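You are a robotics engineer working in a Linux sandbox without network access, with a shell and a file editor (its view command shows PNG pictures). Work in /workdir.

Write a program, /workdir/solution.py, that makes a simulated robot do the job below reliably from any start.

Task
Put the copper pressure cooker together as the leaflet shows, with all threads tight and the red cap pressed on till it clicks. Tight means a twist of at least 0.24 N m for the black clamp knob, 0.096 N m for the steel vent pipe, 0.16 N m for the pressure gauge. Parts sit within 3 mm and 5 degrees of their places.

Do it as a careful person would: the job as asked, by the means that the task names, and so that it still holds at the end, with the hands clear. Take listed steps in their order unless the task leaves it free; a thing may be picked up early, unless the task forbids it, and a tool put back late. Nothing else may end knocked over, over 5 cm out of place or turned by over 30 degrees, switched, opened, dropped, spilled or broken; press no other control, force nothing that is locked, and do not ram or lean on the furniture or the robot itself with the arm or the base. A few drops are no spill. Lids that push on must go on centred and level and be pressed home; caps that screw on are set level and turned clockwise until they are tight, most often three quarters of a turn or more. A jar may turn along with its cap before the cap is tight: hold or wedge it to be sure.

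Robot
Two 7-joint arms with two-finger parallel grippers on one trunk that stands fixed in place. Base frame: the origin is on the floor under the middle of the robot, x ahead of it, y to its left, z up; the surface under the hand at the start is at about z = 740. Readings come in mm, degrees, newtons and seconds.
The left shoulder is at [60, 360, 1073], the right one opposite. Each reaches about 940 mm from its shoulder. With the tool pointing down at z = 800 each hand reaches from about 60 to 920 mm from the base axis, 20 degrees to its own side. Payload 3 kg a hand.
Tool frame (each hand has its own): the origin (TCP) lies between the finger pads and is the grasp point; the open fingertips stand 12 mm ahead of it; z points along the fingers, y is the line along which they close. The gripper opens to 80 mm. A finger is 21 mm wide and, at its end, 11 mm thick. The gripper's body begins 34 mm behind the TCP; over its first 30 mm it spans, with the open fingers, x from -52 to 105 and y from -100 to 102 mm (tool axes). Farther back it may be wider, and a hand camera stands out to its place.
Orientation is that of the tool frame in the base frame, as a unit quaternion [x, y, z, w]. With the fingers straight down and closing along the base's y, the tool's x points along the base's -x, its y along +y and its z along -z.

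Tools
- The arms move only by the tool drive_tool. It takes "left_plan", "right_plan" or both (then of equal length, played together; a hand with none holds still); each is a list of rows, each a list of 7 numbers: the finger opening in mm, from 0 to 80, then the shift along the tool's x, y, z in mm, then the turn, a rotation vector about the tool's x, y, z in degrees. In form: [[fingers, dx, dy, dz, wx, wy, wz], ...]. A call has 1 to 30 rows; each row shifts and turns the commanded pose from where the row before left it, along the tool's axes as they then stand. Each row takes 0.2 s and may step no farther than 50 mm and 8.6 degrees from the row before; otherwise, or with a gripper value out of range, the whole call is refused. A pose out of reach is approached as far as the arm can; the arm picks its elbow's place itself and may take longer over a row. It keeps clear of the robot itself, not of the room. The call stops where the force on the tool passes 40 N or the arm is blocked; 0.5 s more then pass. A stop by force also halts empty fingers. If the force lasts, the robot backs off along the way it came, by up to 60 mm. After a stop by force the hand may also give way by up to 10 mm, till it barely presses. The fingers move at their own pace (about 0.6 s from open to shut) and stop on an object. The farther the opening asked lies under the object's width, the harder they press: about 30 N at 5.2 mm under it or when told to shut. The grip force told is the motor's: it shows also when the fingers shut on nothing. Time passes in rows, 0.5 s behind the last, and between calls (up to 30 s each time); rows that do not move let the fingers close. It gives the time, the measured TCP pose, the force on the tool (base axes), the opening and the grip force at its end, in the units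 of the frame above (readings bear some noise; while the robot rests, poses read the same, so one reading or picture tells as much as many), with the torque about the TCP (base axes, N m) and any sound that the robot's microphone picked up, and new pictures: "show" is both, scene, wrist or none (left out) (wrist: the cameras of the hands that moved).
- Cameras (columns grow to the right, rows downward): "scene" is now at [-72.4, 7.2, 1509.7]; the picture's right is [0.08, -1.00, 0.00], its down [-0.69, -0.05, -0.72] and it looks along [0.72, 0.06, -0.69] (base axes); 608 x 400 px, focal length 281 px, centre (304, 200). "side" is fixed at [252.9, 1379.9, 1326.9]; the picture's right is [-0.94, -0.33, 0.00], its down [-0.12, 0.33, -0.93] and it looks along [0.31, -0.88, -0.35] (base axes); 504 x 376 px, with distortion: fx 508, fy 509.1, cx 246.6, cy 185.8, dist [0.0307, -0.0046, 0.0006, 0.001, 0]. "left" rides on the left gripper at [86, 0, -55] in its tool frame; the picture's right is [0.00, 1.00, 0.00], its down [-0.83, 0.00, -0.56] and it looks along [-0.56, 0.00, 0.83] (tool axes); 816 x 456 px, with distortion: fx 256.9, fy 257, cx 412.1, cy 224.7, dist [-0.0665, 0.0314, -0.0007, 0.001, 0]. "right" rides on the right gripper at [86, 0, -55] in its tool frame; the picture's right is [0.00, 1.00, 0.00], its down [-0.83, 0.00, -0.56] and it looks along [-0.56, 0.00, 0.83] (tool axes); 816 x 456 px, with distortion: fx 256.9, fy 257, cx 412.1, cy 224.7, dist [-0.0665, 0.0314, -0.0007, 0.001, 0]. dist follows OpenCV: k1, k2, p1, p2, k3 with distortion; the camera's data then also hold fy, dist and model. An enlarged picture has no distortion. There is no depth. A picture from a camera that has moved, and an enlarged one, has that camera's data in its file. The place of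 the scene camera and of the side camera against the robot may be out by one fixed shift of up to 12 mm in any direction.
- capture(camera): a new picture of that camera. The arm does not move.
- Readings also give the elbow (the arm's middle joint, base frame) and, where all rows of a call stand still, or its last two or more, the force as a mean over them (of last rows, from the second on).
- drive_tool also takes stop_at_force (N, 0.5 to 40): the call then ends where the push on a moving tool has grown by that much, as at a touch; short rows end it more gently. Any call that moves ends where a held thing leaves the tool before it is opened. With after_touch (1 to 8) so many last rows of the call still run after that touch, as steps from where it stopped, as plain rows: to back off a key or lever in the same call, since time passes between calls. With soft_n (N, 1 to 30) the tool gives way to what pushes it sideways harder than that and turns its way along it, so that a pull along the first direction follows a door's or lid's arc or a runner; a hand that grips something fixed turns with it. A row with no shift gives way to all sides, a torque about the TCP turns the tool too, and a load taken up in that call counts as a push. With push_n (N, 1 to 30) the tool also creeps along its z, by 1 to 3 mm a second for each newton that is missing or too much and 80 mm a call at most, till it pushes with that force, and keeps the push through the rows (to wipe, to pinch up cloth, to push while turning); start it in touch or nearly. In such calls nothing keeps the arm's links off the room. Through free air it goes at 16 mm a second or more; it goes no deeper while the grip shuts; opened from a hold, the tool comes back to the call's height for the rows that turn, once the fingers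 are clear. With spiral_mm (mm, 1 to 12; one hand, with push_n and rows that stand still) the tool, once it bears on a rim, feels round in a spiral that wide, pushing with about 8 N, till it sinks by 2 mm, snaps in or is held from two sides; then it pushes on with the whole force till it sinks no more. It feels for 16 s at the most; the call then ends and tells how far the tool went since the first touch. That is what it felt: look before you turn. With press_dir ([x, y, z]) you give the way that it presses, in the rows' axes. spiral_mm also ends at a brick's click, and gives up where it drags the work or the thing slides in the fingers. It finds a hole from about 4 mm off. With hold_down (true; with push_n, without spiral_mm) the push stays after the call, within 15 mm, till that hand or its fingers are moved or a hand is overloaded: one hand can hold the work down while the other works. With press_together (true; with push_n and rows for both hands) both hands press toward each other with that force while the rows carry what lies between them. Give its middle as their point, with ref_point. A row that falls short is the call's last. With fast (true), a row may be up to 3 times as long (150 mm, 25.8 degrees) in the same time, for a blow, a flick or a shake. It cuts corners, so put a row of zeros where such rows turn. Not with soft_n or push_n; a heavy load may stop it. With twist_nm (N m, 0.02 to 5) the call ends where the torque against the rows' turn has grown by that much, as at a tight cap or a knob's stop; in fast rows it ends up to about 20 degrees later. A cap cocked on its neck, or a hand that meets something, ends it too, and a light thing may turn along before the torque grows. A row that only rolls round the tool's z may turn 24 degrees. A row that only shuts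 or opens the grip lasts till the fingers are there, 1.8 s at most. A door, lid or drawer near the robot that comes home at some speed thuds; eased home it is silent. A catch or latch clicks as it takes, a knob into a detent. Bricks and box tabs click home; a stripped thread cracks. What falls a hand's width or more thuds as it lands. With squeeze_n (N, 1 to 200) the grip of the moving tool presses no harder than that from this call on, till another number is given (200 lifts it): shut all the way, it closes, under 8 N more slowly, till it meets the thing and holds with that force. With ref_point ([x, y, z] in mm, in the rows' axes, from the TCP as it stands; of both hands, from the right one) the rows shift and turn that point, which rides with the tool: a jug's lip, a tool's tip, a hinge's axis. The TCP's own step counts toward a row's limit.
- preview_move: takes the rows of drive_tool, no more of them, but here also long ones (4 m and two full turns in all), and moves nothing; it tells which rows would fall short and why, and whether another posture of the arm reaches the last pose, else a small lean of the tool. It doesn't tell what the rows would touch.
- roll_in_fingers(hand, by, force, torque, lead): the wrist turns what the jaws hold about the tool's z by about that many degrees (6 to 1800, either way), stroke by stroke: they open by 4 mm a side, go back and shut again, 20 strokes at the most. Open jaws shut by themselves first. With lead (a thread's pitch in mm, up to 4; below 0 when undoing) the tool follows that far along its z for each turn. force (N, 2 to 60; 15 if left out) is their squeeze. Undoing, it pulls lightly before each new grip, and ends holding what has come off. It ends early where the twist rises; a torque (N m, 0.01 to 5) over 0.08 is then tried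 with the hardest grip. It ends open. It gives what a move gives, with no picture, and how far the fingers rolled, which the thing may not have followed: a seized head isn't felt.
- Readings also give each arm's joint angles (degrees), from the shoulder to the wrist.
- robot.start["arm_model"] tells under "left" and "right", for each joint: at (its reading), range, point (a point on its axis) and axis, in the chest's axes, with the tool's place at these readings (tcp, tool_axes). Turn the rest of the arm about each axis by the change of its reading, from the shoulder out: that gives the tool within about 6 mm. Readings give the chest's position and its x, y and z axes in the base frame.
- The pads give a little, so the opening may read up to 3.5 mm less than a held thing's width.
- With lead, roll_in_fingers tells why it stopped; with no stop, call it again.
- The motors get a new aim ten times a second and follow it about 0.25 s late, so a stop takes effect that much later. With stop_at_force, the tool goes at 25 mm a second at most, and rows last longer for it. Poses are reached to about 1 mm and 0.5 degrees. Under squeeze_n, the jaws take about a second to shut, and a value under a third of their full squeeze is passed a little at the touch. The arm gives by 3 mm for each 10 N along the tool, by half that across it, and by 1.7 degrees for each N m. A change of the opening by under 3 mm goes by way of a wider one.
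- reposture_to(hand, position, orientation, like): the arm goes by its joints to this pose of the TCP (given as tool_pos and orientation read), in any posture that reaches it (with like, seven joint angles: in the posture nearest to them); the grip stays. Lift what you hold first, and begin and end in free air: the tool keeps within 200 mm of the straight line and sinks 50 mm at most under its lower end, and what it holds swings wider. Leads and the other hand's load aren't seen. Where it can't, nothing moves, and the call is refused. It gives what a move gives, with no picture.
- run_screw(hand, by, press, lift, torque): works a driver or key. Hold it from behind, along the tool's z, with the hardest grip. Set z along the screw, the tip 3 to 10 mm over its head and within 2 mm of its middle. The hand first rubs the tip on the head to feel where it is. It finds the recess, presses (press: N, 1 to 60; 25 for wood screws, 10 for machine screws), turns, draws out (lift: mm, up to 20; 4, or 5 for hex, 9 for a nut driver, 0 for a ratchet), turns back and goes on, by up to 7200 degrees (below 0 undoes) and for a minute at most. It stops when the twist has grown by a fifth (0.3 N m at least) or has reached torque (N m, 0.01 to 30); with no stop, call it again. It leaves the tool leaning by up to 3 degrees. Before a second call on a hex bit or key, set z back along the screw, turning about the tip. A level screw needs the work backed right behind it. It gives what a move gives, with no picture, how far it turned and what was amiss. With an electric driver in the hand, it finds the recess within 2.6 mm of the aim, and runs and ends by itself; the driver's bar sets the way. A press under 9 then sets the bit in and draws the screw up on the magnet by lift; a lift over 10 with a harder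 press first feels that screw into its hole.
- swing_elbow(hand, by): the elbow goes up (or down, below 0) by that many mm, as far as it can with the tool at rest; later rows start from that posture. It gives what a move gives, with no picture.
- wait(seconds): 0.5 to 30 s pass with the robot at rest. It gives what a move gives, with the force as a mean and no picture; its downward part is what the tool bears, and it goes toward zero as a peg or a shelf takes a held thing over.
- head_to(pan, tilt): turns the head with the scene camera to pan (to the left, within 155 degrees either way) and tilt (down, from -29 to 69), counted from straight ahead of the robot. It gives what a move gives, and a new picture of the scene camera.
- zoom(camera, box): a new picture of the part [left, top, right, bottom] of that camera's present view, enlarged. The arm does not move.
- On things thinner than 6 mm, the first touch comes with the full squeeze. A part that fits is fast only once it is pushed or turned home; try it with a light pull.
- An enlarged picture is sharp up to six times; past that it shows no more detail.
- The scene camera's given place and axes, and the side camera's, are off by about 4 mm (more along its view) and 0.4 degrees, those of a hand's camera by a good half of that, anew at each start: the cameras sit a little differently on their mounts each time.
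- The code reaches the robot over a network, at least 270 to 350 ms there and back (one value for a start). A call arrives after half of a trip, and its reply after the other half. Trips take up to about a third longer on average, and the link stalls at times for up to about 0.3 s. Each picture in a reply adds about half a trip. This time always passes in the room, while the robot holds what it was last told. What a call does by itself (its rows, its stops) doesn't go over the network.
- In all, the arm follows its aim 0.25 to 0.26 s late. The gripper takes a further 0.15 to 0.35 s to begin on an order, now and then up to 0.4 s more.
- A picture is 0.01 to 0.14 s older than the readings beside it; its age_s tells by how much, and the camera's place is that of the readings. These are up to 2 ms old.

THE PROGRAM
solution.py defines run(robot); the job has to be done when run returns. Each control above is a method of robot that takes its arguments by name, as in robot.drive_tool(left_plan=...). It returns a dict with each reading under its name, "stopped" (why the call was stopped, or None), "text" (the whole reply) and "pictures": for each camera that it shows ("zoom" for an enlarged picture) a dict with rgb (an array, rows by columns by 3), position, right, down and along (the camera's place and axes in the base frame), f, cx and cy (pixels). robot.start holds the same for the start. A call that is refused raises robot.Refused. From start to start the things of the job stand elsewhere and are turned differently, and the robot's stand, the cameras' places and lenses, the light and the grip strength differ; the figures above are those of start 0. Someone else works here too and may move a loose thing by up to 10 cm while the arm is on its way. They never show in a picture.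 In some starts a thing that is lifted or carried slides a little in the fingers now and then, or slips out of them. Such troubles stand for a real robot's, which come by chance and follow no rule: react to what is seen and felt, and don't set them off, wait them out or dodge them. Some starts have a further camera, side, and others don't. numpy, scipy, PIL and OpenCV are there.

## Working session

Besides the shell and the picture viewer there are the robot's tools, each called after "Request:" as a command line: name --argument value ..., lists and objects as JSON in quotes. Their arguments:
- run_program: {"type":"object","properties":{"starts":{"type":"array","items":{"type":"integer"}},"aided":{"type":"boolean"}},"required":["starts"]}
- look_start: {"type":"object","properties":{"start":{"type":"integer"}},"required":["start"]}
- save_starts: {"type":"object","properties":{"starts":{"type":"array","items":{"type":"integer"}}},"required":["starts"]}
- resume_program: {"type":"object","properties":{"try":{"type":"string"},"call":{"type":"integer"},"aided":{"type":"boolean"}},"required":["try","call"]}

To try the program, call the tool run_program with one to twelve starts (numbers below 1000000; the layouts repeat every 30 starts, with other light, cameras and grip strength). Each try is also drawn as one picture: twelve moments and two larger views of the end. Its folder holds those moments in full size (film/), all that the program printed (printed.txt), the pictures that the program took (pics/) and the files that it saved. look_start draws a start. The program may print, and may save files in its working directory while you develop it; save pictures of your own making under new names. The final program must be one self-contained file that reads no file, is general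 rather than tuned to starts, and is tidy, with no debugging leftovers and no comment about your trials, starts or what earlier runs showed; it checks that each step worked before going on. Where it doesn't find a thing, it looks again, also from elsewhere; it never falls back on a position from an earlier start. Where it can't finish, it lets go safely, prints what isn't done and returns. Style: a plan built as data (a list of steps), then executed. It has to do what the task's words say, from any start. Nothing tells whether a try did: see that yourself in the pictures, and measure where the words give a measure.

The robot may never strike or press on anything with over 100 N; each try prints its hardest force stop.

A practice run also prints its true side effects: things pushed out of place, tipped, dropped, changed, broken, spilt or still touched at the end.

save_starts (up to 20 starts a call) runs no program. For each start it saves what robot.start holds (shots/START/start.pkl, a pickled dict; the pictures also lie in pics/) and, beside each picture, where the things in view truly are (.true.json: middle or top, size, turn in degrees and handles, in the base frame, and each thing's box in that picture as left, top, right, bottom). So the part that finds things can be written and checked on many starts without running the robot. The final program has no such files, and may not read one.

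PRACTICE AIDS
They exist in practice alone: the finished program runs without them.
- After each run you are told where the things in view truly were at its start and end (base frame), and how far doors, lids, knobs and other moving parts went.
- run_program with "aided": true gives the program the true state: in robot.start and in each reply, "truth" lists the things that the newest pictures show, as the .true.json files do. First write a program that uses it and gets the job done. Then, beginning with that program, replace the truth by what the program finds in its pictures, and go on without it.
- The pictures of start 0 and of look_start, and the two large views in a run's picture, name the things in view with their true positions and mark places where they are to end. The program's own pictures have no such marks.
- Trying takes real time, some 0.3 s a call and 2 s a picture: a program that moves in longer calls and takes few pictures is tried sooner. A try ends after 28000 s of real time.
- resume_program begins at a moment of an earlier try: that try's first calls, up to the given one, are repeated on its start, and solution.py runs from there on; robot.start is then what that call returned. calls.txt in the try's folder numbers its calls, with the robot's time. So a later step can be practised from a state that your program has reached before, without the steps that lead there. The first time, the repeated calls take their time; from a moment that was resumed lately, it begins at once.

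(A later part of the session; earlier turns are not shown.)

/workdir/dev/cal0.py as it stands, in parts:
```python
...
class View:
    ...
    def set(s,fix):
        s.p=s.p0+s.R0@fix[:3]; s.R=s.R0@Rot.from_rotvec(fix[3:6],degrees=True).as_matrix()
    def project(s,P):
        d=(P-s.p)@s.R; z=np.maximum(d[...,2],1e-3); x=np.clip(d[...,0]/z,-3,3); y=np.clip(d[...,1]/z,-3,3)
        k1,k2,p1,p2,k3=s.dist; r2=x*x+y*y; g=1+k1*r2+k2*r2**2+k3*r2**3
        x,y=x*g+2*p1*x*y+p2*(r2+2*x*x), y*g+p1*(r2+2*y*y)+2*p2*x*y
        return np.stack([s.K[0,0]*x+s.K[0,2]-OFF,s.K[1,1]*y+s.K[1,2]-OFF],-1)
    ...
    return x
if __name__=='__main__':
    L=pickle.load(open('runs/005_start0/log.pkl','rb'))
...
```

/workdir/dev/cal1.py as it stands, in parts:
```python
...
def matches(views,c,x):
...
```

View /workdir/v/m.png

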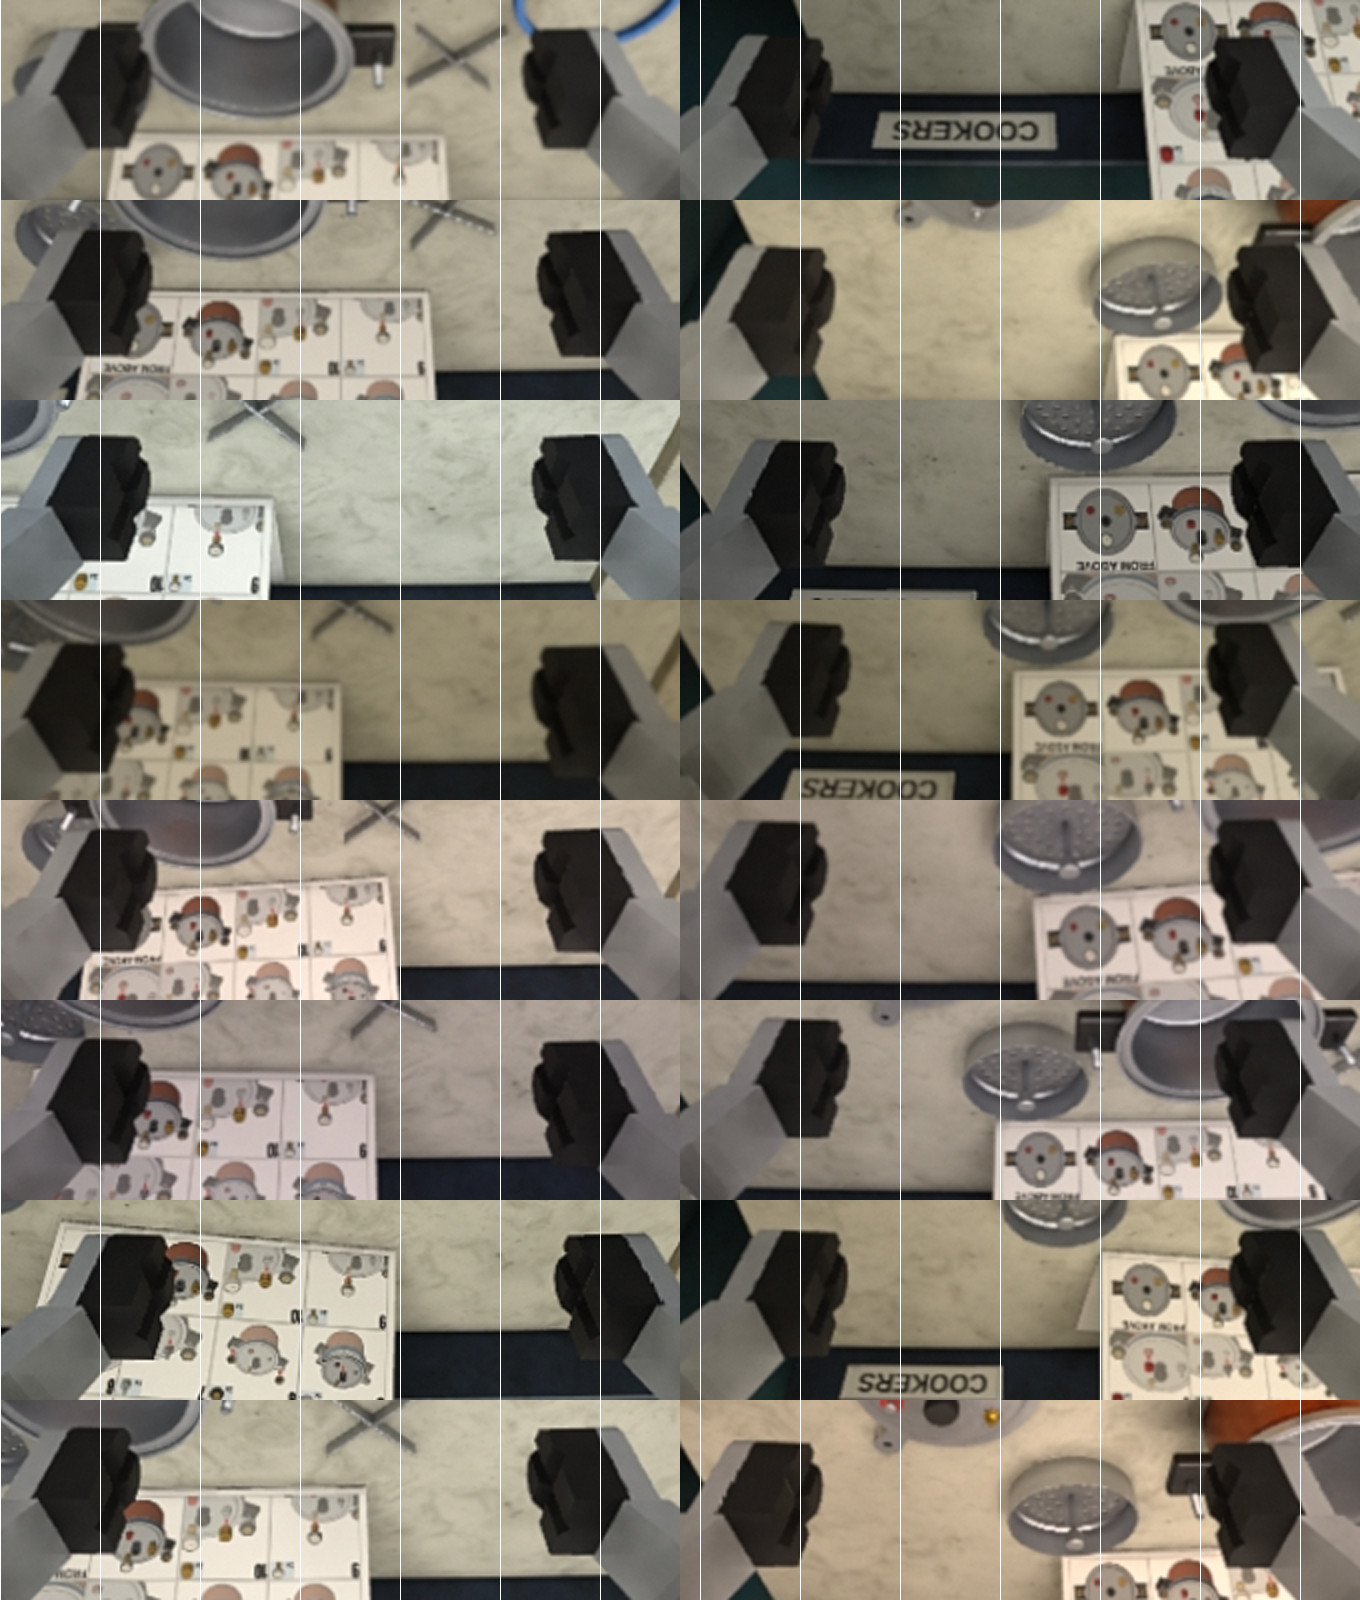

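```bash
cd /workdir; cat > /tmp/c.py <<'EOF'
import pickle, numpy as np, cv2
from scipy.spatial.transform import Rotation as Rot
np.set_printoptions(precision=2, suppress=True, linewidth=200)
L=pickle.load(open('runs/005_start0/log.pkl','rb'))
lastp=None
for h,(p,R),pic,t in L:
    C=np.array([pic['right'],pic['down'],pic['along']]).T
    o=R.T@(pic['position']-p)
    print(h,p,Rot.from_matrix(R@np.diag([-1,1,-1])).as_euler('xyz',degrees=True).round(0),o, Rot.from_matrix(R.T@C).as_euler('xyz',degrees=True),'world',pic['position']-p-R@[85.6,0,-54.4], pic['f'],pic['cx'],pic['cy']) if lastp is None or (p!=lastp).any() or t is not None and len(L)<0 else None
    lastp=p
EOF
python3 /tmp/c.py
```

```text
left [637.2 448.2 931.1] [0. 0. 0.] [ 85.7  -0.1 -54.3] [-34.3   -0.11  90.07] world [-0.1 -0.1 -0.1] 256.9 412.1 224.7
left [642.8 451.3 929.1] [-0. -0. 70.] [ 85.56   0.04 -53.98] [-34.06  -0.04  89.99] world [-0.02  0.05 -0.42] 256.9 412.1 224.7
left [640.7 450.6 929.5] [  0.   0. -70.] [ 85.31   0.11 -54.56] [-34.26  -0.05  90.04] world [ 0.2  -0.23  0.16] 256.9 412.1 224.7
left [639.3 449.3 930.6] [   0.   -0. -150.] [ 85.57   0.13 -54.49] [-34.26   0.08  90.1 ] world [ 0.04 -0.13  0.09] 256.9 412.1 224.7
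left [638.4 450.  901. ] [-0. 25. -0.] [ 85.39   0.13 -54.22] [-34.28  -0.04  90.12] world [ 0.12  0.13 -0.25] 256.9 412.1 224.7
left [699.2 449.7 928.7] [  0. -20.   0.] [ 85.78   0.01 -54.29] [-34.28  -0.16  89.97] world [-0.13  0.01 -0.17] 256.9 412.1 224.7
left [642.  400.2 899.3] [25. -0. -1.] [ 85.69  -0.4  -54.07] [-34.28  -0.14  89.95] world [-0.09 -0.23 -0.47] 256.9 412.1 224.7
left [639.5 450.5 860.8] [ 0. -0.  0.] [ 85.69  -0.22 -54.17] [-34.24  -0.14  90.01] world [-0.09 -0.22 -0.23] 256.9 412.1 224.7
left [687.4 500.1 809.4] [  0. -10.   0.] [ 85.75   0.05 -54.22] [-34.26  -0.12  90.01] world [-0.12  0.05 -0.21] 1509.9 420.7 -46.8
left [682.7 399.1 812.4] [ -0. -15. -90.] [ 85.82   0.14 -54.25] [-34.29   0.05  90.14] world [ 0.14  0.18 -0.2 ] 1457.4 1310.0 104.9
left [738.9 423.  850.5] [  0. -35. -90.] [ 85.66  -0.01 -54.28] [-34.2    0.06  90.1 ] world [-0.01 -0.02 -0.13] 1486.2 399.1 -268.8
left [760.9 427.1 807.7] [  0. -15. -45.] [ 85.72  -0.11 -54.09] [-34.43  -0.08  89.96] world [-0.11 -0.05 -0.34] 773.0 379.6 -32.8
left [839.9 357.8 830.1] [ -0. -10.  -0.] [ 85.94   0.03 -54.02] [-34.28  -0.14  90.06] world [-0.26  0.03 -0.43] 630.7 444.6 263.4
left [740.3 147.1 903.2] [-0. -0.  0.] [ 85.78  -0.44 -54.24] [-34.23  -0.06  90.05] world [-0.18 -0.44 -0.16] 455.7 412.2 230.8
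left [683.4 143.7 888.7] [  0. -10.  -0.] [ 85.84   0.01 -54.42] [-34.28  -0.09  90.  ] world [-0.24  0.01 -0.02] 1514.3 380.2 504.6
left [696.9 190.6 890.1] [  0.   0. -90.] [ 85.81  -0.   -53.92] [-34.4   -0.03  90.03] world [-0.    0.21 -0.48] 456.4 291.0 104.1
left [ 828.8  189.5 1002.2] [  0. -40.   0.] [ 85.74  -0.21 -54.23] [-34.22  -0.14  89.95] world [ 0.   -0.21 -0.22] 256.9 412.1 224.7
left [539.3  73.8 829. ] [  0. -15.  -0.] [ 85.83   0.66 -54.05] [-34.26  -0.22  90.11] world [-0.13  0.66 -0.4 ] 1486.2 874.1 -50.6
right [ 639.3 -353.   933. ] [0. 0. 0.] [ 85.   -0.2 -54.7] [-34.28  -0.12  90.08] world [ 0.6 -0.2  0.3] 256.9 412.1 224.7
right [ 641.2 -345.7  929.1] [ 0.  0. 70.] [ 85.29  -0.73 -54.82] [-34.12  -0.14  90.1 ] world [0.79 0.05 0.42] 256.9 412.1 224.7
right [ 640.5 -350.1  929.5] [  0.   0. -70.] [ 85.25   0.5  -54.54] [-34.31   0.1   90.03] world [ 0.58 -0.16  0.15] 256.9 412.1 224.7
right [ 640.6 -349.8  928.8] [  -0.    0. -162.] [ 86.36   0.14 -54.9 ] [-34.24   0.17  90.01] world [0.77 0.1  0.5 ] 256.9 412.1 224.7
right [ 639.6 -349.4  900.6] [-0. 25.  0.] [ 84.93  -0.32 -54.66] [-34.25  -0.14  90.09] world [ 0.72 -0.31 -0.05] 256.9 412.1 224.7
right [ 698.4 -351.8  929.8] [ -0. -20.  -0.] [ 84.81   0.06 -54.66] [-34.2   -0.09  90.05] world [0.66 0.06 0.52] 256.9 412.1 224.7
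right [ 641.  -300.   901.3] [25. -0. -0.] [ 84.78   0.09 -55.  ] [-34.25  -0.1   89.93] world [ 0.82 -0.17  0.58] 256.9 412.1 224.7
right [ 700.  -264.5  856.4] [0. 0. 0.] [ 84.83  -0.09 -55.  ] [-34.21  -0.14  90.09] world [ 0.77 -0.09  0.59] 256.9 412.1 224.7
right [ 559.4 -266.7  811.6] [ -0. -15.   0.] [ 84.96  -0.39 -54.74] [-34.28  -0.09  90.  ] world [ 0.53 -0.39  0.49] 767.2 406.4 -85.7
right [ 680.4 -402.9  810.6] [ -0. -15.  90.] [ 85.35  -0.76 -55.02] [-34.11  -0.07  90.04] world [0.76 0.08 0.67] 766.1 479.5 -82.6
right [ 779.2 -151.3  831. ] [  0. -25.  30.] [ 85.15  -0.49 -54.37] [-34.22  -0.11  89.92] world [ 0.61 -0.22  0.16] 777.0 324.6 34.4
right [839.8 -88.4 880.1] [ -0. -25.  20.] [ 84.94  -0.33 -54.32] [-34.23  -0.13  90.02] world [ 0.7  -0.1   0.21] 782.2 369.6 346.5
```

```bash
cd /workdir/dev; cat > cal2.py <<'EOF'
exec(open('cal1.py').read().split("L=pickle")[0])
L=pickle.load(open('../runs/005_start0/log.pkl','rb'))
N=Rot.from_euler('xyz',[-34.2,0,90],degrees=True).as_matrix()
for h,c,x0 in (('left',(680,450),[1,.5,-2.8,.1,.2,.05,739.7]),('right',(680,-300),[1.4,-1,-2.8,-.05,-.05,.1,741])):
  E=[e for e in L if e[0]==h][:16]
  for kind in ('plain','zoom'):
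    EE=[e for e in E if (e[3] is None)==(kind=='plain')]
    views=[View(e[2]) for e in EE]
    print('world rot cam vs tool',np.mean([Rot.from_matrix(v.R0@(e[1][1]@N).T).as_rotvec(degrees=True) for v,e in zip(views,EE)],0))
    M=matches(views,c,np.array(x0))
    for mode in ('base','wrot','wrot+plane','plane','wrot+fixz'):
        def f(x):
            for k,v in enumerate(views):
                v.set(x[:6])
                if 'wrot' in mode: v.R=Rot.from_rotvec(x[7:10],degrees=True).as_matrix()@v.R
            n=np.array([x[10]/57.3,x[11]/57.3,1]) if 'plane' in mode else np.array([0,0,1.])
            def hit(v,a):
                d=a@v.R.T; return v.p+d*(((np.r_[c,740 if 'fixz' in mode else x[6]]-v.p)@n)/(d@n))[:,None]
            return np.concatenate([(hit(views[i],a)-hit(views[j],b))[:,:2].ravel() for i,j,a,b in M]+[x[:6]*[.02,.02,.02,.2,.2,.2],x[7:]*.05])
        r=least_squares(f,np.r_[x0,np.zeros(5)],loss='soft_l1',f_scale=0.1,max_nfev=15); x=r.x; e=f(x)[:-11]
        print(h,kind,mode,len(e)//2,x,'med',np.median(np.abs(e)).round(3))
EOF
time python3 cal2.py
```

```text
world rot cam vs tool [-0.119 -0.043 -0.039]
left plain base 2729 [  1.583   0.213  -2.942   0.011   0.077   0.032 739.599   0.      0.      0.      0.      0.   ] med 0.189
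left plain wrot 2729 [  1.603   0.143  -3.005  -0.007   0.058   0.047 739.583   0.154   0.079   0.059   0.      0.   ] med 0.122
left plain wrot+plane 2729 [  1.588   0.153  -3.052  -0.004   0.058   0.058 739.489   0.204   0.111   0.071   0.061  -0.094] med 0.117
left plain plane 2729 [  1.653   0.159  -2.93   -0.004   0.064   0.02  739.697  -0.     -0.      0.     -0.051   0.163] med 0.164
left plain wrot+fixz 2729 [  1.658   0.345  -2.963   0.008   0.055   0.048 738.809   0.166   0.05    0.045   0.      0.   ] med 0.133
world rot cam vs tool [-0.12  -0.041 -0.039]
left zoom base 1031 [  0.914   0.619  -2.85    0.157   0.195   0.08  739.59    0.      0.      0.      0.      0.   ] med 0.127
left zoom wrot 1031 [  1.428   0.524  -2.928   0.121   0.092   0.061 739.797   0.166   0.075   0.006   0.      0.   ] med 0.095
left zoom wrot+plane 1031 [  1.501   0.501  -2.981   0.118   0.076   0.062 739.724   0.207   0.095   0.012   0.024  -0.083] med 0.096
left zoom plane 1031 [  1.042   0.609  -2.806   0.147   0.171   0.061 739.842  -0.      0.      0.     -0.084   0.155] med 0.115
left zoom wrot+fixz 1031 [  1.465   0.659  -2.808   0.141   0.087   0.063 741.77    0.174   0.063  -0.      0.      0.   ] med 0.095
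world rot cam vs tool [-0.12  -0.058 -0.047]
right plain base 1122 [  1.304  -1.3    -2.732  -0.094  -0.046   0.106 741.163   0.      0.      0.      0.      0.   ] med 0.174
right plain wrot 1122 [  1.553  -1.22   -2.734  -0.047  -0.097   0.12  741.088   0.161  -0.033   0.132   0.      0.   ] med 0.092
right plain wrot+plane 1122 [  1.581  -1.216  -2.738  -0.05   -0.095   0.118 741.143   0.189  -0.034   0.139  -0.053  -0.098] med 0.09
right plain plane 1122 [  1.316  -1.33   -2.684  -0.074  -0.054   0.104 740.664  -0.     -0.     -0.     -0.117   0.196] med 0.161
right plain wrot+fixz 1122 [  1.54   -1.685  -2.623  -0.064  -0.086   0.136 740.271   0.169   0.051   0.085   0.      0.   ] med 0.124
world rot cam vs tool [-0.119 -0.056 -0.047]
right zoom base 835 [  1.412  -0.98   -2.767  -0.044  -0.072   0.093 741.785   0.      0.      0.      0.      0.   ] med 0.169
right zoom wrot 835 [  1.438  -0.815  -2.751   0.016  -0.083   0.098 741.685   0.136  -0.022   0.059   0.      0.   ] med 0.14
right zoom wrot+plane 835 [  1.494  -0.846  -2.71    0.018  -0.081   0.095 741.512   0.206  -0.032   0.058  -0.092  -0.234] med 0.119
right zoom plane 835 [  1.43   -0.987  -2.77   -0.046  -0.074   0.092 741.726  -0.     -0.      0.     -0.06    0.008] med 0.167
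right zoom wrot+fixz 835 [  1.349  -1.434  -2.752  -0.004  -0.073   0.129 740.612   0.133   0.053   0.032   0.      0.   ] med 0.184
real	0m18.994s
user	0m21.899s
sys	0m1.908s
```

```bash
cd /workdir; cat > dev/lm.py <<'EOF'
import sys, pickle, cv2, numpy as np
# lm.py log out cols scale idx...
L=pickle.load(open(sys.argv[1],'rb')); out,cols,sc=sys.argv[2],int(sys.argv[3]),float(sys.argv[4])
ims=[]
for i in map(int,sys.argv[5:]):
    im=cv2.resize(L[i][2]['rgb'][...,::-1],None,fx=sc,fy=sc,interpolation=cv2.INTER_AREA); cv2.putText(im,str(i),(3,16),0,0.6,(0,255,255),2); ims.append(im)
while len(ims)%cols: ims.append(ims[0]*0)
cv2.imwrite(out,np.vstack([np.hstack(ims[i:i+cols]) for i in range(0,len(ims),cols)]))
EOF
python3 dev/lm.py runs/005_start0/log.pkl v/m.png 3 0.7 16 17 19 20 21 22 23 24 25 26 27 28 29 30 31 32 33 34 35 36 37; python3 -c "
import pickle
L=pickle.load(open('runs/005_start0/log.pkl','rb')); print([(i,e[0][0],e[3]) for i,e in enumerate(L) if i>=38 and (i<45 or i>58)])"
```

```text
[(38, 'l', [740, 39, 835]), (39, 'l', [740, 146, 740]), (40, 'l', None), (41, 'l', [593, 21, 771]), (42, 'l', [594, 119, 761]), (43, 'l', [597, 198, 764]), (44, 'r', None), (59, 'r', [701, -266, 750]), (60, 'r', [701, -266, 760]), (61, 'r', [701, -266, 775]), (62, 'r', [661, -296, 755]), (63, 'r', [690, -216, 755]), (64, 'r', [750, -276, 755]), (65, 'r', [636, -180, 745]), (66, 'r', [701, -266, 760]), (67, 'r', [701, -266, 775]), (68, 'r', [661, -296, 755]), (69, 'r', [690, -216, 755]), (70, 'r', [750, -276, 755]), (71, 'r', [765, -351, 745]), (72, 'r', [883, -63, 771]), (73, 'r', [883, -63, 790]), (74, 'r', [883, -63, 771]), (75, 'r', [883, -63, 790])]
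```

View /workdir/v/m.png

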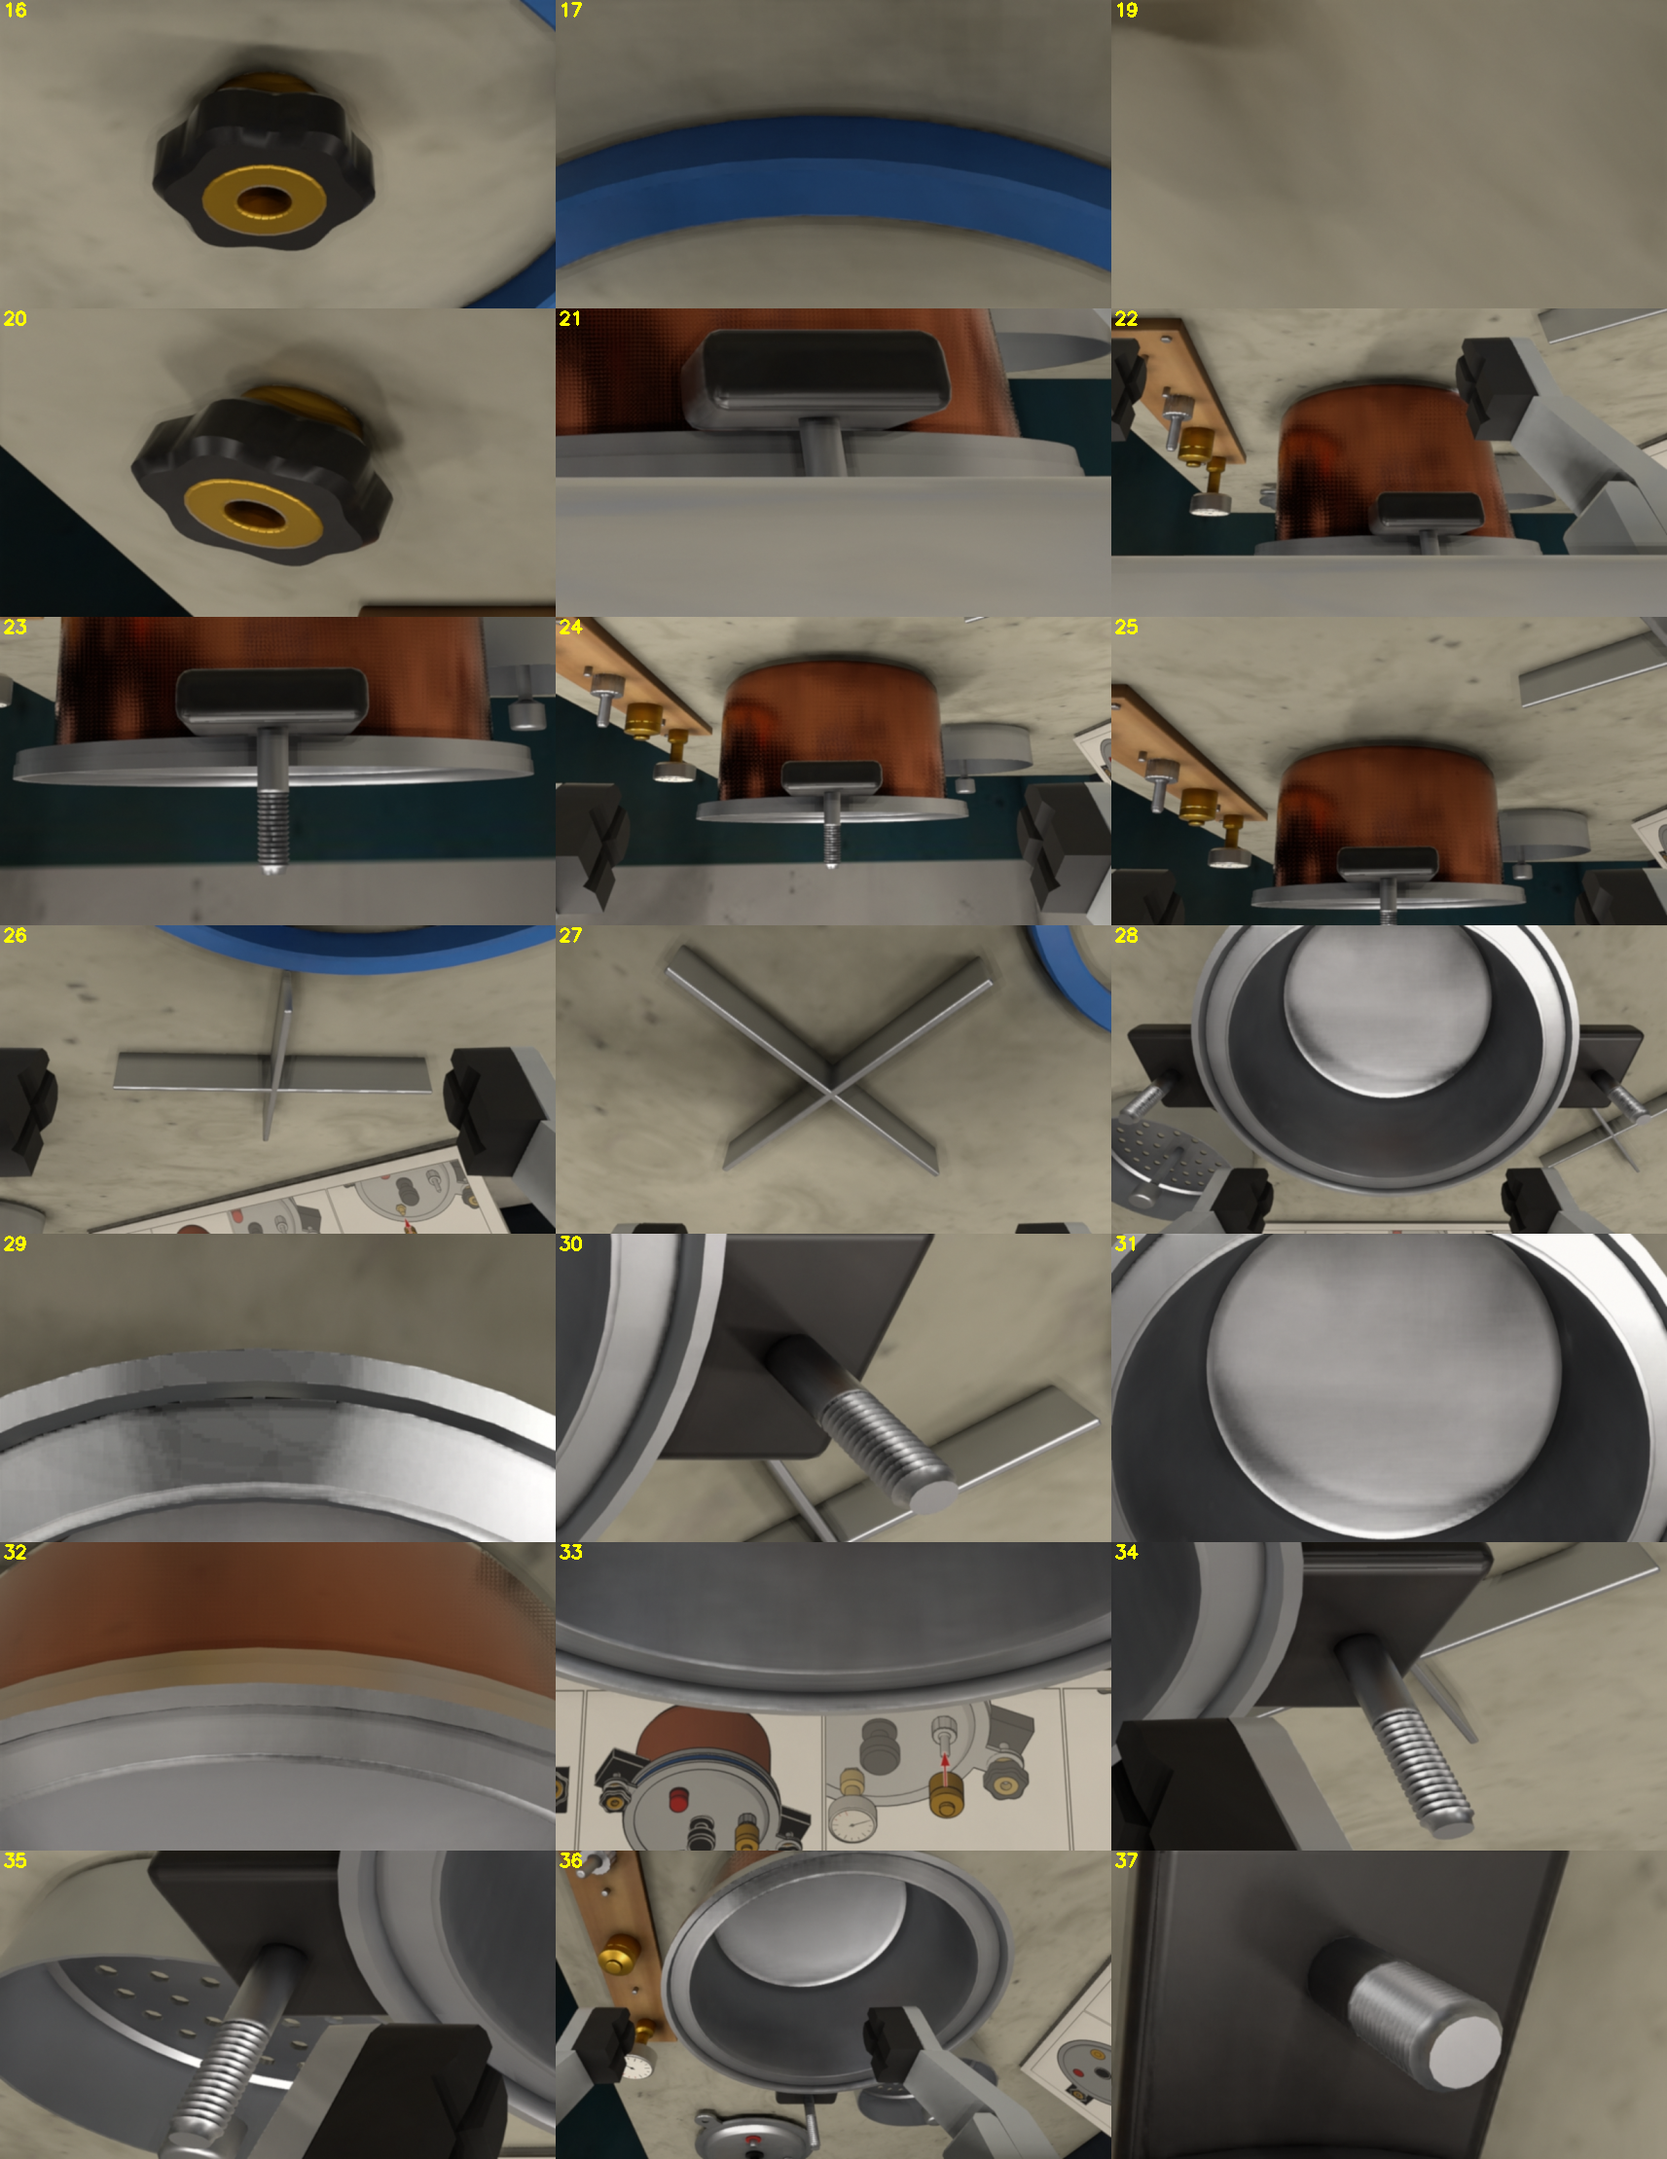

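```bash
cd /workdir; python3 dev/lm.py runs/005_start0/log.pkl v/m.png 3 0.65 41 42 43 60 61 62 63 64 65 66 68 69 70 71 72 73 74 75
```

```text
(no output)
```

View /workdir/v/m.png

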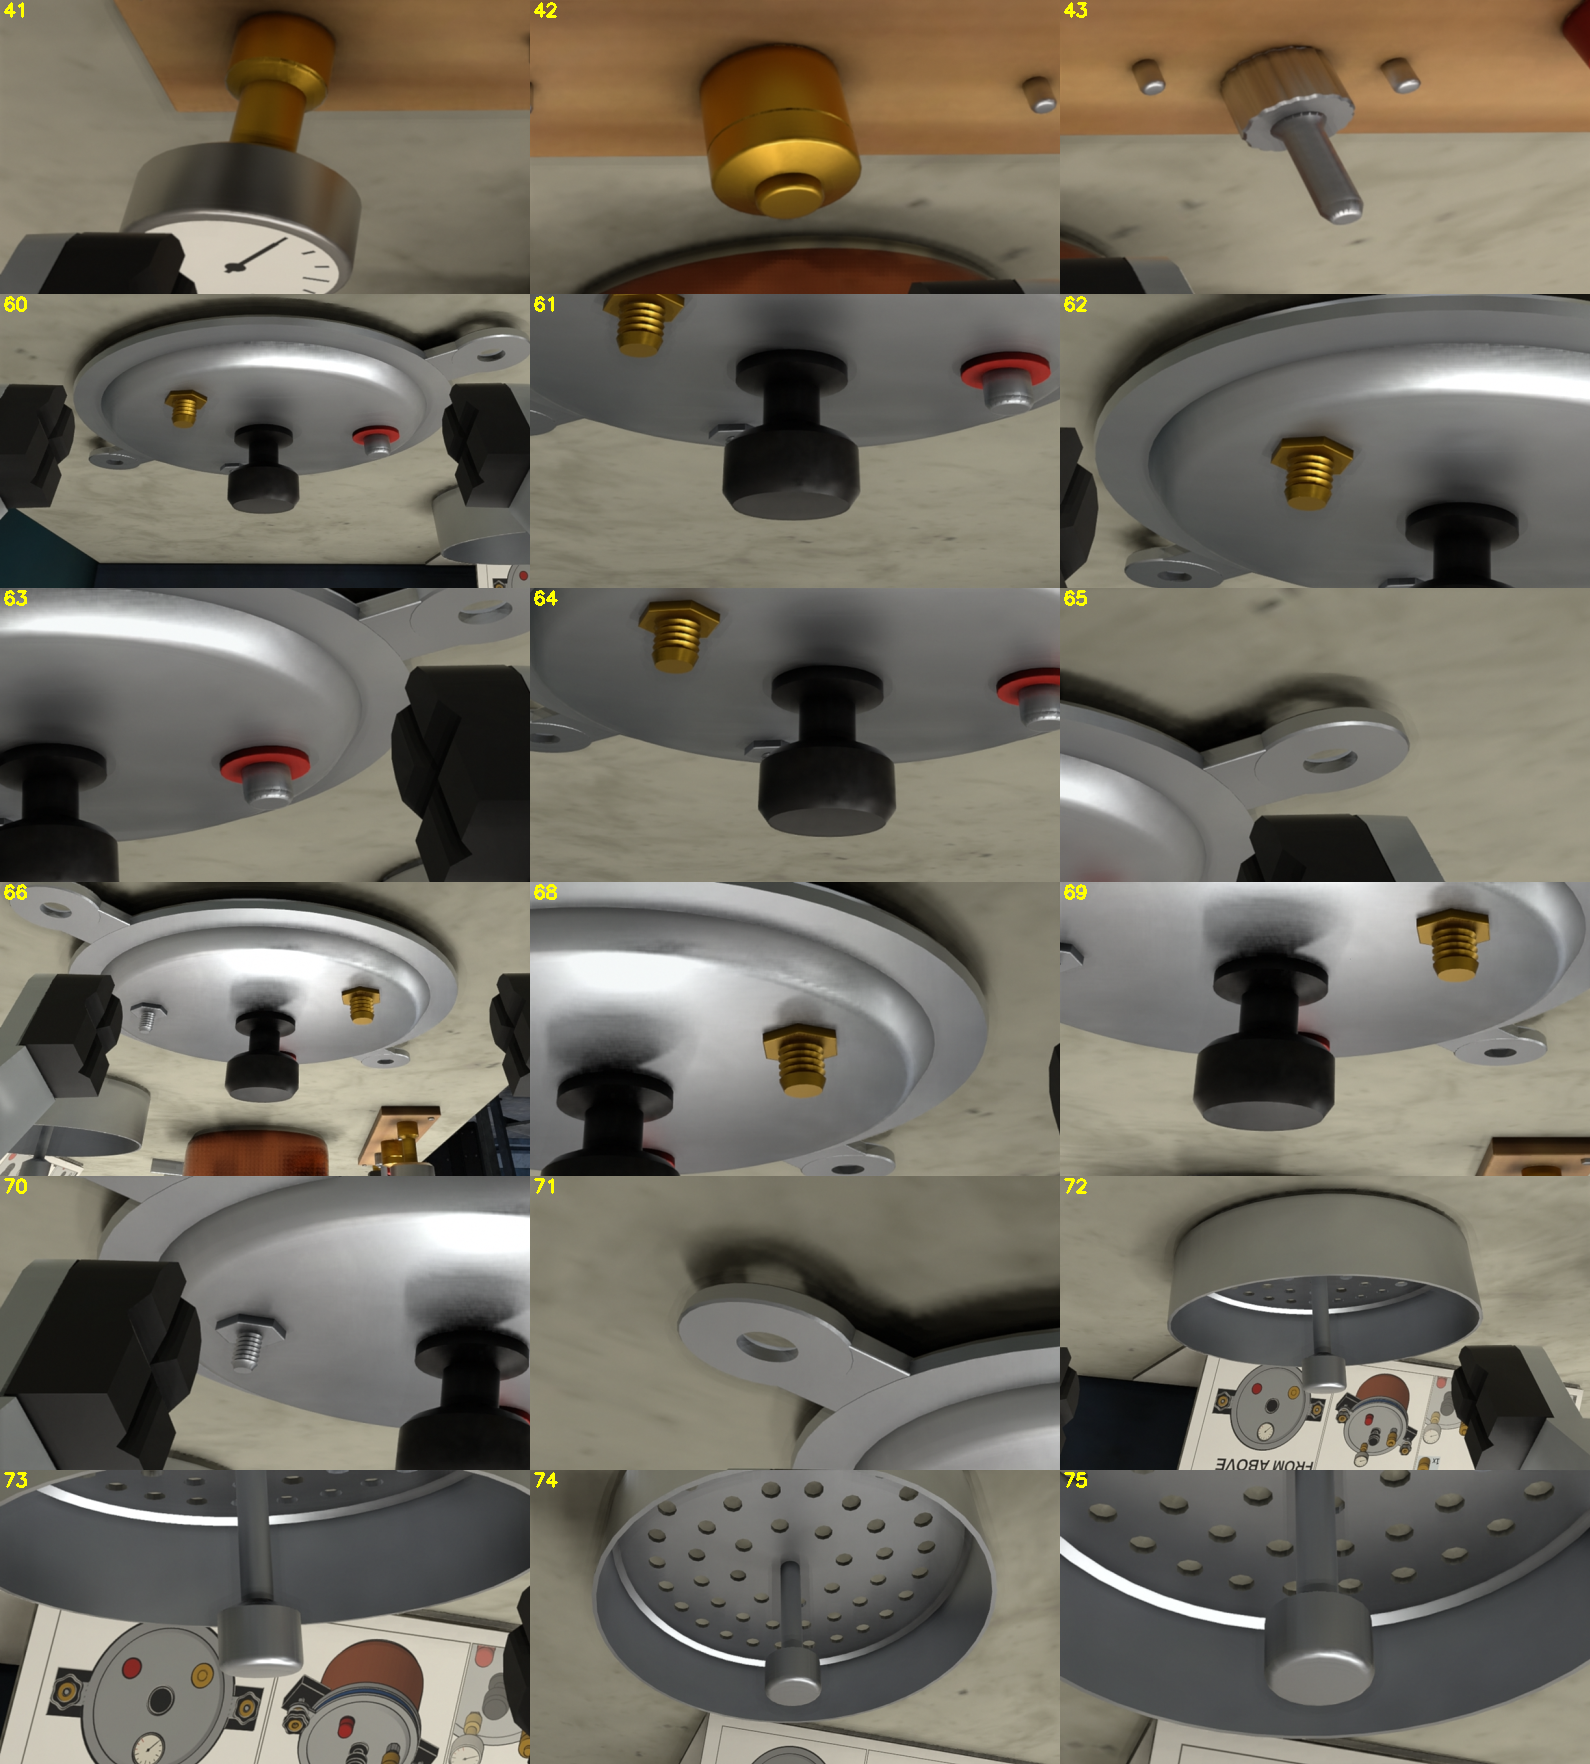

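```bash
cd /workdir/dev; cat > meas.py <<'EOF'
import pickle, numpy as np, cv2
from scipy.spatial.transform import Rotation as Rot
from scipy.ndimage import map_coordinates
from cal0 import View
np.set_printoptions(precision=2, suppress=True, linewidth=200)
N=Rot.from_euler('xyz',[-34.2,0,90],degrees=True).as_matrix()
L=pickle.load(open('../runs/005_start0/log.pkl','rb'))
W=Rot.from_rotvec([0.12,0.048,0.042],degrees=True).as_matrix()
FIX={'left':np.array([1.5,0.35,-2.95,0.06,0.07,0.055]),'right':np.array([1.5,-1.2,-2.72,-0.03,-0.09,0.11])}
def view(i):
    h,pose,pic,_=L[i]; v=View(pic); v.R0=W@v.R0; v.set(FIX[h]); 
    if h=='right': v.p=v.p-[0,0,0.6]
    v.lab=cv2.GaussianBlur(cv2.cvtColor(v.rgb.astype(np.float32)/255,cv2.COLOR_RGB2LAB),(0,0),1.0)
    v.gx=cv2.Sobel(v.lab,cv2.CV_32F,1,0)/8; v.gy=cv2.Sobel(v.lab,cv2.CV_32F,0,1)/8
    return v
def evidence(views,c,rs,zs,n=90):
    ph=np.linspace(0,2*np.pi,n,endpoint=False); rad=np.c_[np.cos(ph),np.sin(ph),0*ph]; tan=np.c_[-np.sin(ph),np.cos(ph),0*ph]
    S=np.zeros((len(zs),len(rs))); C=S.copy()
    for v in views:
        P=np.array(c,float)+rs[None,:,None,None]*rad+zs[:,None,None,None]*np.array([0,0,1.])
        uv=v.project(P); t=v.project(P+0.2*tan)-uv; t/=np.linalg.norm(t,axis=-1,keepdims=True)+1e-9
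        ok=(uv[...,0]>1)&(uv[...,0]<814)&(uv[...,1]>1)&(uv[...,1]<450)
        m=uv.reshape(len(zs),-1,2).astype(np.float32)
        gx=cv2.remap(v.gx,m,None,cv2.INTER_LINEAR).reshape(*ok.shape,3); gy=cv2.remap(v.gy,m,None,cv2.INTER_LINEAR).reshape(*ok.shape,3)
        g=np.linalg.norm(gx*t[...,1:]-gy*t[...,:1],axis=-1); a=np.linalg.norm(gx*t[...,:1]+gy*t[...,1:],axis=-1)
        g=np.maximum(g-2*a,0); S+=(g/(g+2)*ok).sum(-1); C+=ok.sum(-1)
    return S/np.maximum(C,20)
def plot(E,rs,zs,title,sc):
    im=cv2.applyColorMap((np.clip(E/E.max(),0,1)**1.5*255).astype(np.uint8)[::-1],cv2.COLORMAP_INFERNO)
    im=cv2.resize(im,None,fx=sc,fy=sc,interpolation=cv2.INTER_LINEAR)
    im=cv2.copyMakeBorder(im,18,20,34,5,cv2.BORDER_CONSTANT)
    st=5 if rs[-1]-rs[0]<60 else 10
    for r in np.arange(np.ceil(rs[0]/st)*st,rs[-1],st):
        x=int(34+((r-rs[0])/(rs[1]-rs[0])+.5)*sc); cv2.putText(im,'%d'%r,(x-8,im.shape[0]-3),0,0.4,(255,255,255)); im[18:-20:4,x]=200
    for z in np.arange(np.ceil(zs[0]/st)*st,zs[-1],st):
        y=int(18+((zs[-1]-z)/(zs[1]-zs[0])+.5)*sc); cv2.putText(im,'%d'%z,(2,y+4),0,0.4,(255,255,255)); im[y,34::4]=200
    cv2.putText(im,title,(36,13),0,0.45,(255,255,255)); return im
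def side(ims,out):
    H=max(i.shape[0] for i in ims); cv2.imwrite(out,np.hstack([cv2.copyMakeBorder(i,0,H-i.shape[0],0,0,cv2.BORDER_CONSTANT) for i in ims]))
def centre(views,c,circ,span=3):
    from scipy.optimize import minimize
    f=lambda d:-sum(evidence(views,np.array(c)+[d[0],d[1],0],np.array([r]),np.array([z]))[0,0] for r,z in circ)
    g=[(f((a,b)),a,b) for a in np.arange(-span,span+.1,.4) for b in np.arange(-span,span+.1,.4)]
    r=minimize(f,min(g)[1:],method='Nelder-Mead'); return np.array(c)+[*r.x,0],r.fun
if __name__=='__main__':
    ims=[]
    V=[view(i) for i in (23,24,28,29,30,31,32,33,34,35,36,38,39)]
    rs=np.arange(65,96,.2); zs=np.arange(70,100,.2); ims.append(plot(evidence(V,[740,146,740],rs,zs),rs,zs,'pot top',3))
    rs=np.arange(60,85,.2); zs=np.arange(-5,20,.2); ims.append(plot(evidence(V,[740,146,740],rs,zs),rs,zs,'pot bottom',3))
    V=[view(i) for i in range(0,18)]
    rs=np.arange(70,92,.2); zs=np.arange(-5,20,.2); ims.append(plot(evidence(V,[752,483,740],rs,zs),rs,zs,'ring',3))
    side(ims,'../v/m.png'); ims=[]
    V=[view(i) for i in (72,73,74,75,34,35)]
    rs=np.arange(55,80,.2); zs=np.arange(-5,45,.2); ims.append(plot(evidence(V,[883,-63,740],rs,zs),rs,zs,'insert',2))
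    V=[view(i) for i in list(range(45,60,2))+list(range(60,72))]
    rs=np.arange(60,95,.2); zs=np.arange(-5,25,.2); ims.append(plot(evidence(V,[701,-266,740],rs,zs),rs,zs,'lid',3))
    rs=np.arange(3,22,.2); zs=np.arange(10,55,.2); ims.append(plot(evidence(V,[701,-266,740],rs,zs),rs,zs,'lid knob',2))
    side(ims,'../v/m2.png')
EOF
time python3 meas.py
```

```text
real	1m14.384s
user	1m13.110s
sys	0m4.856s
```

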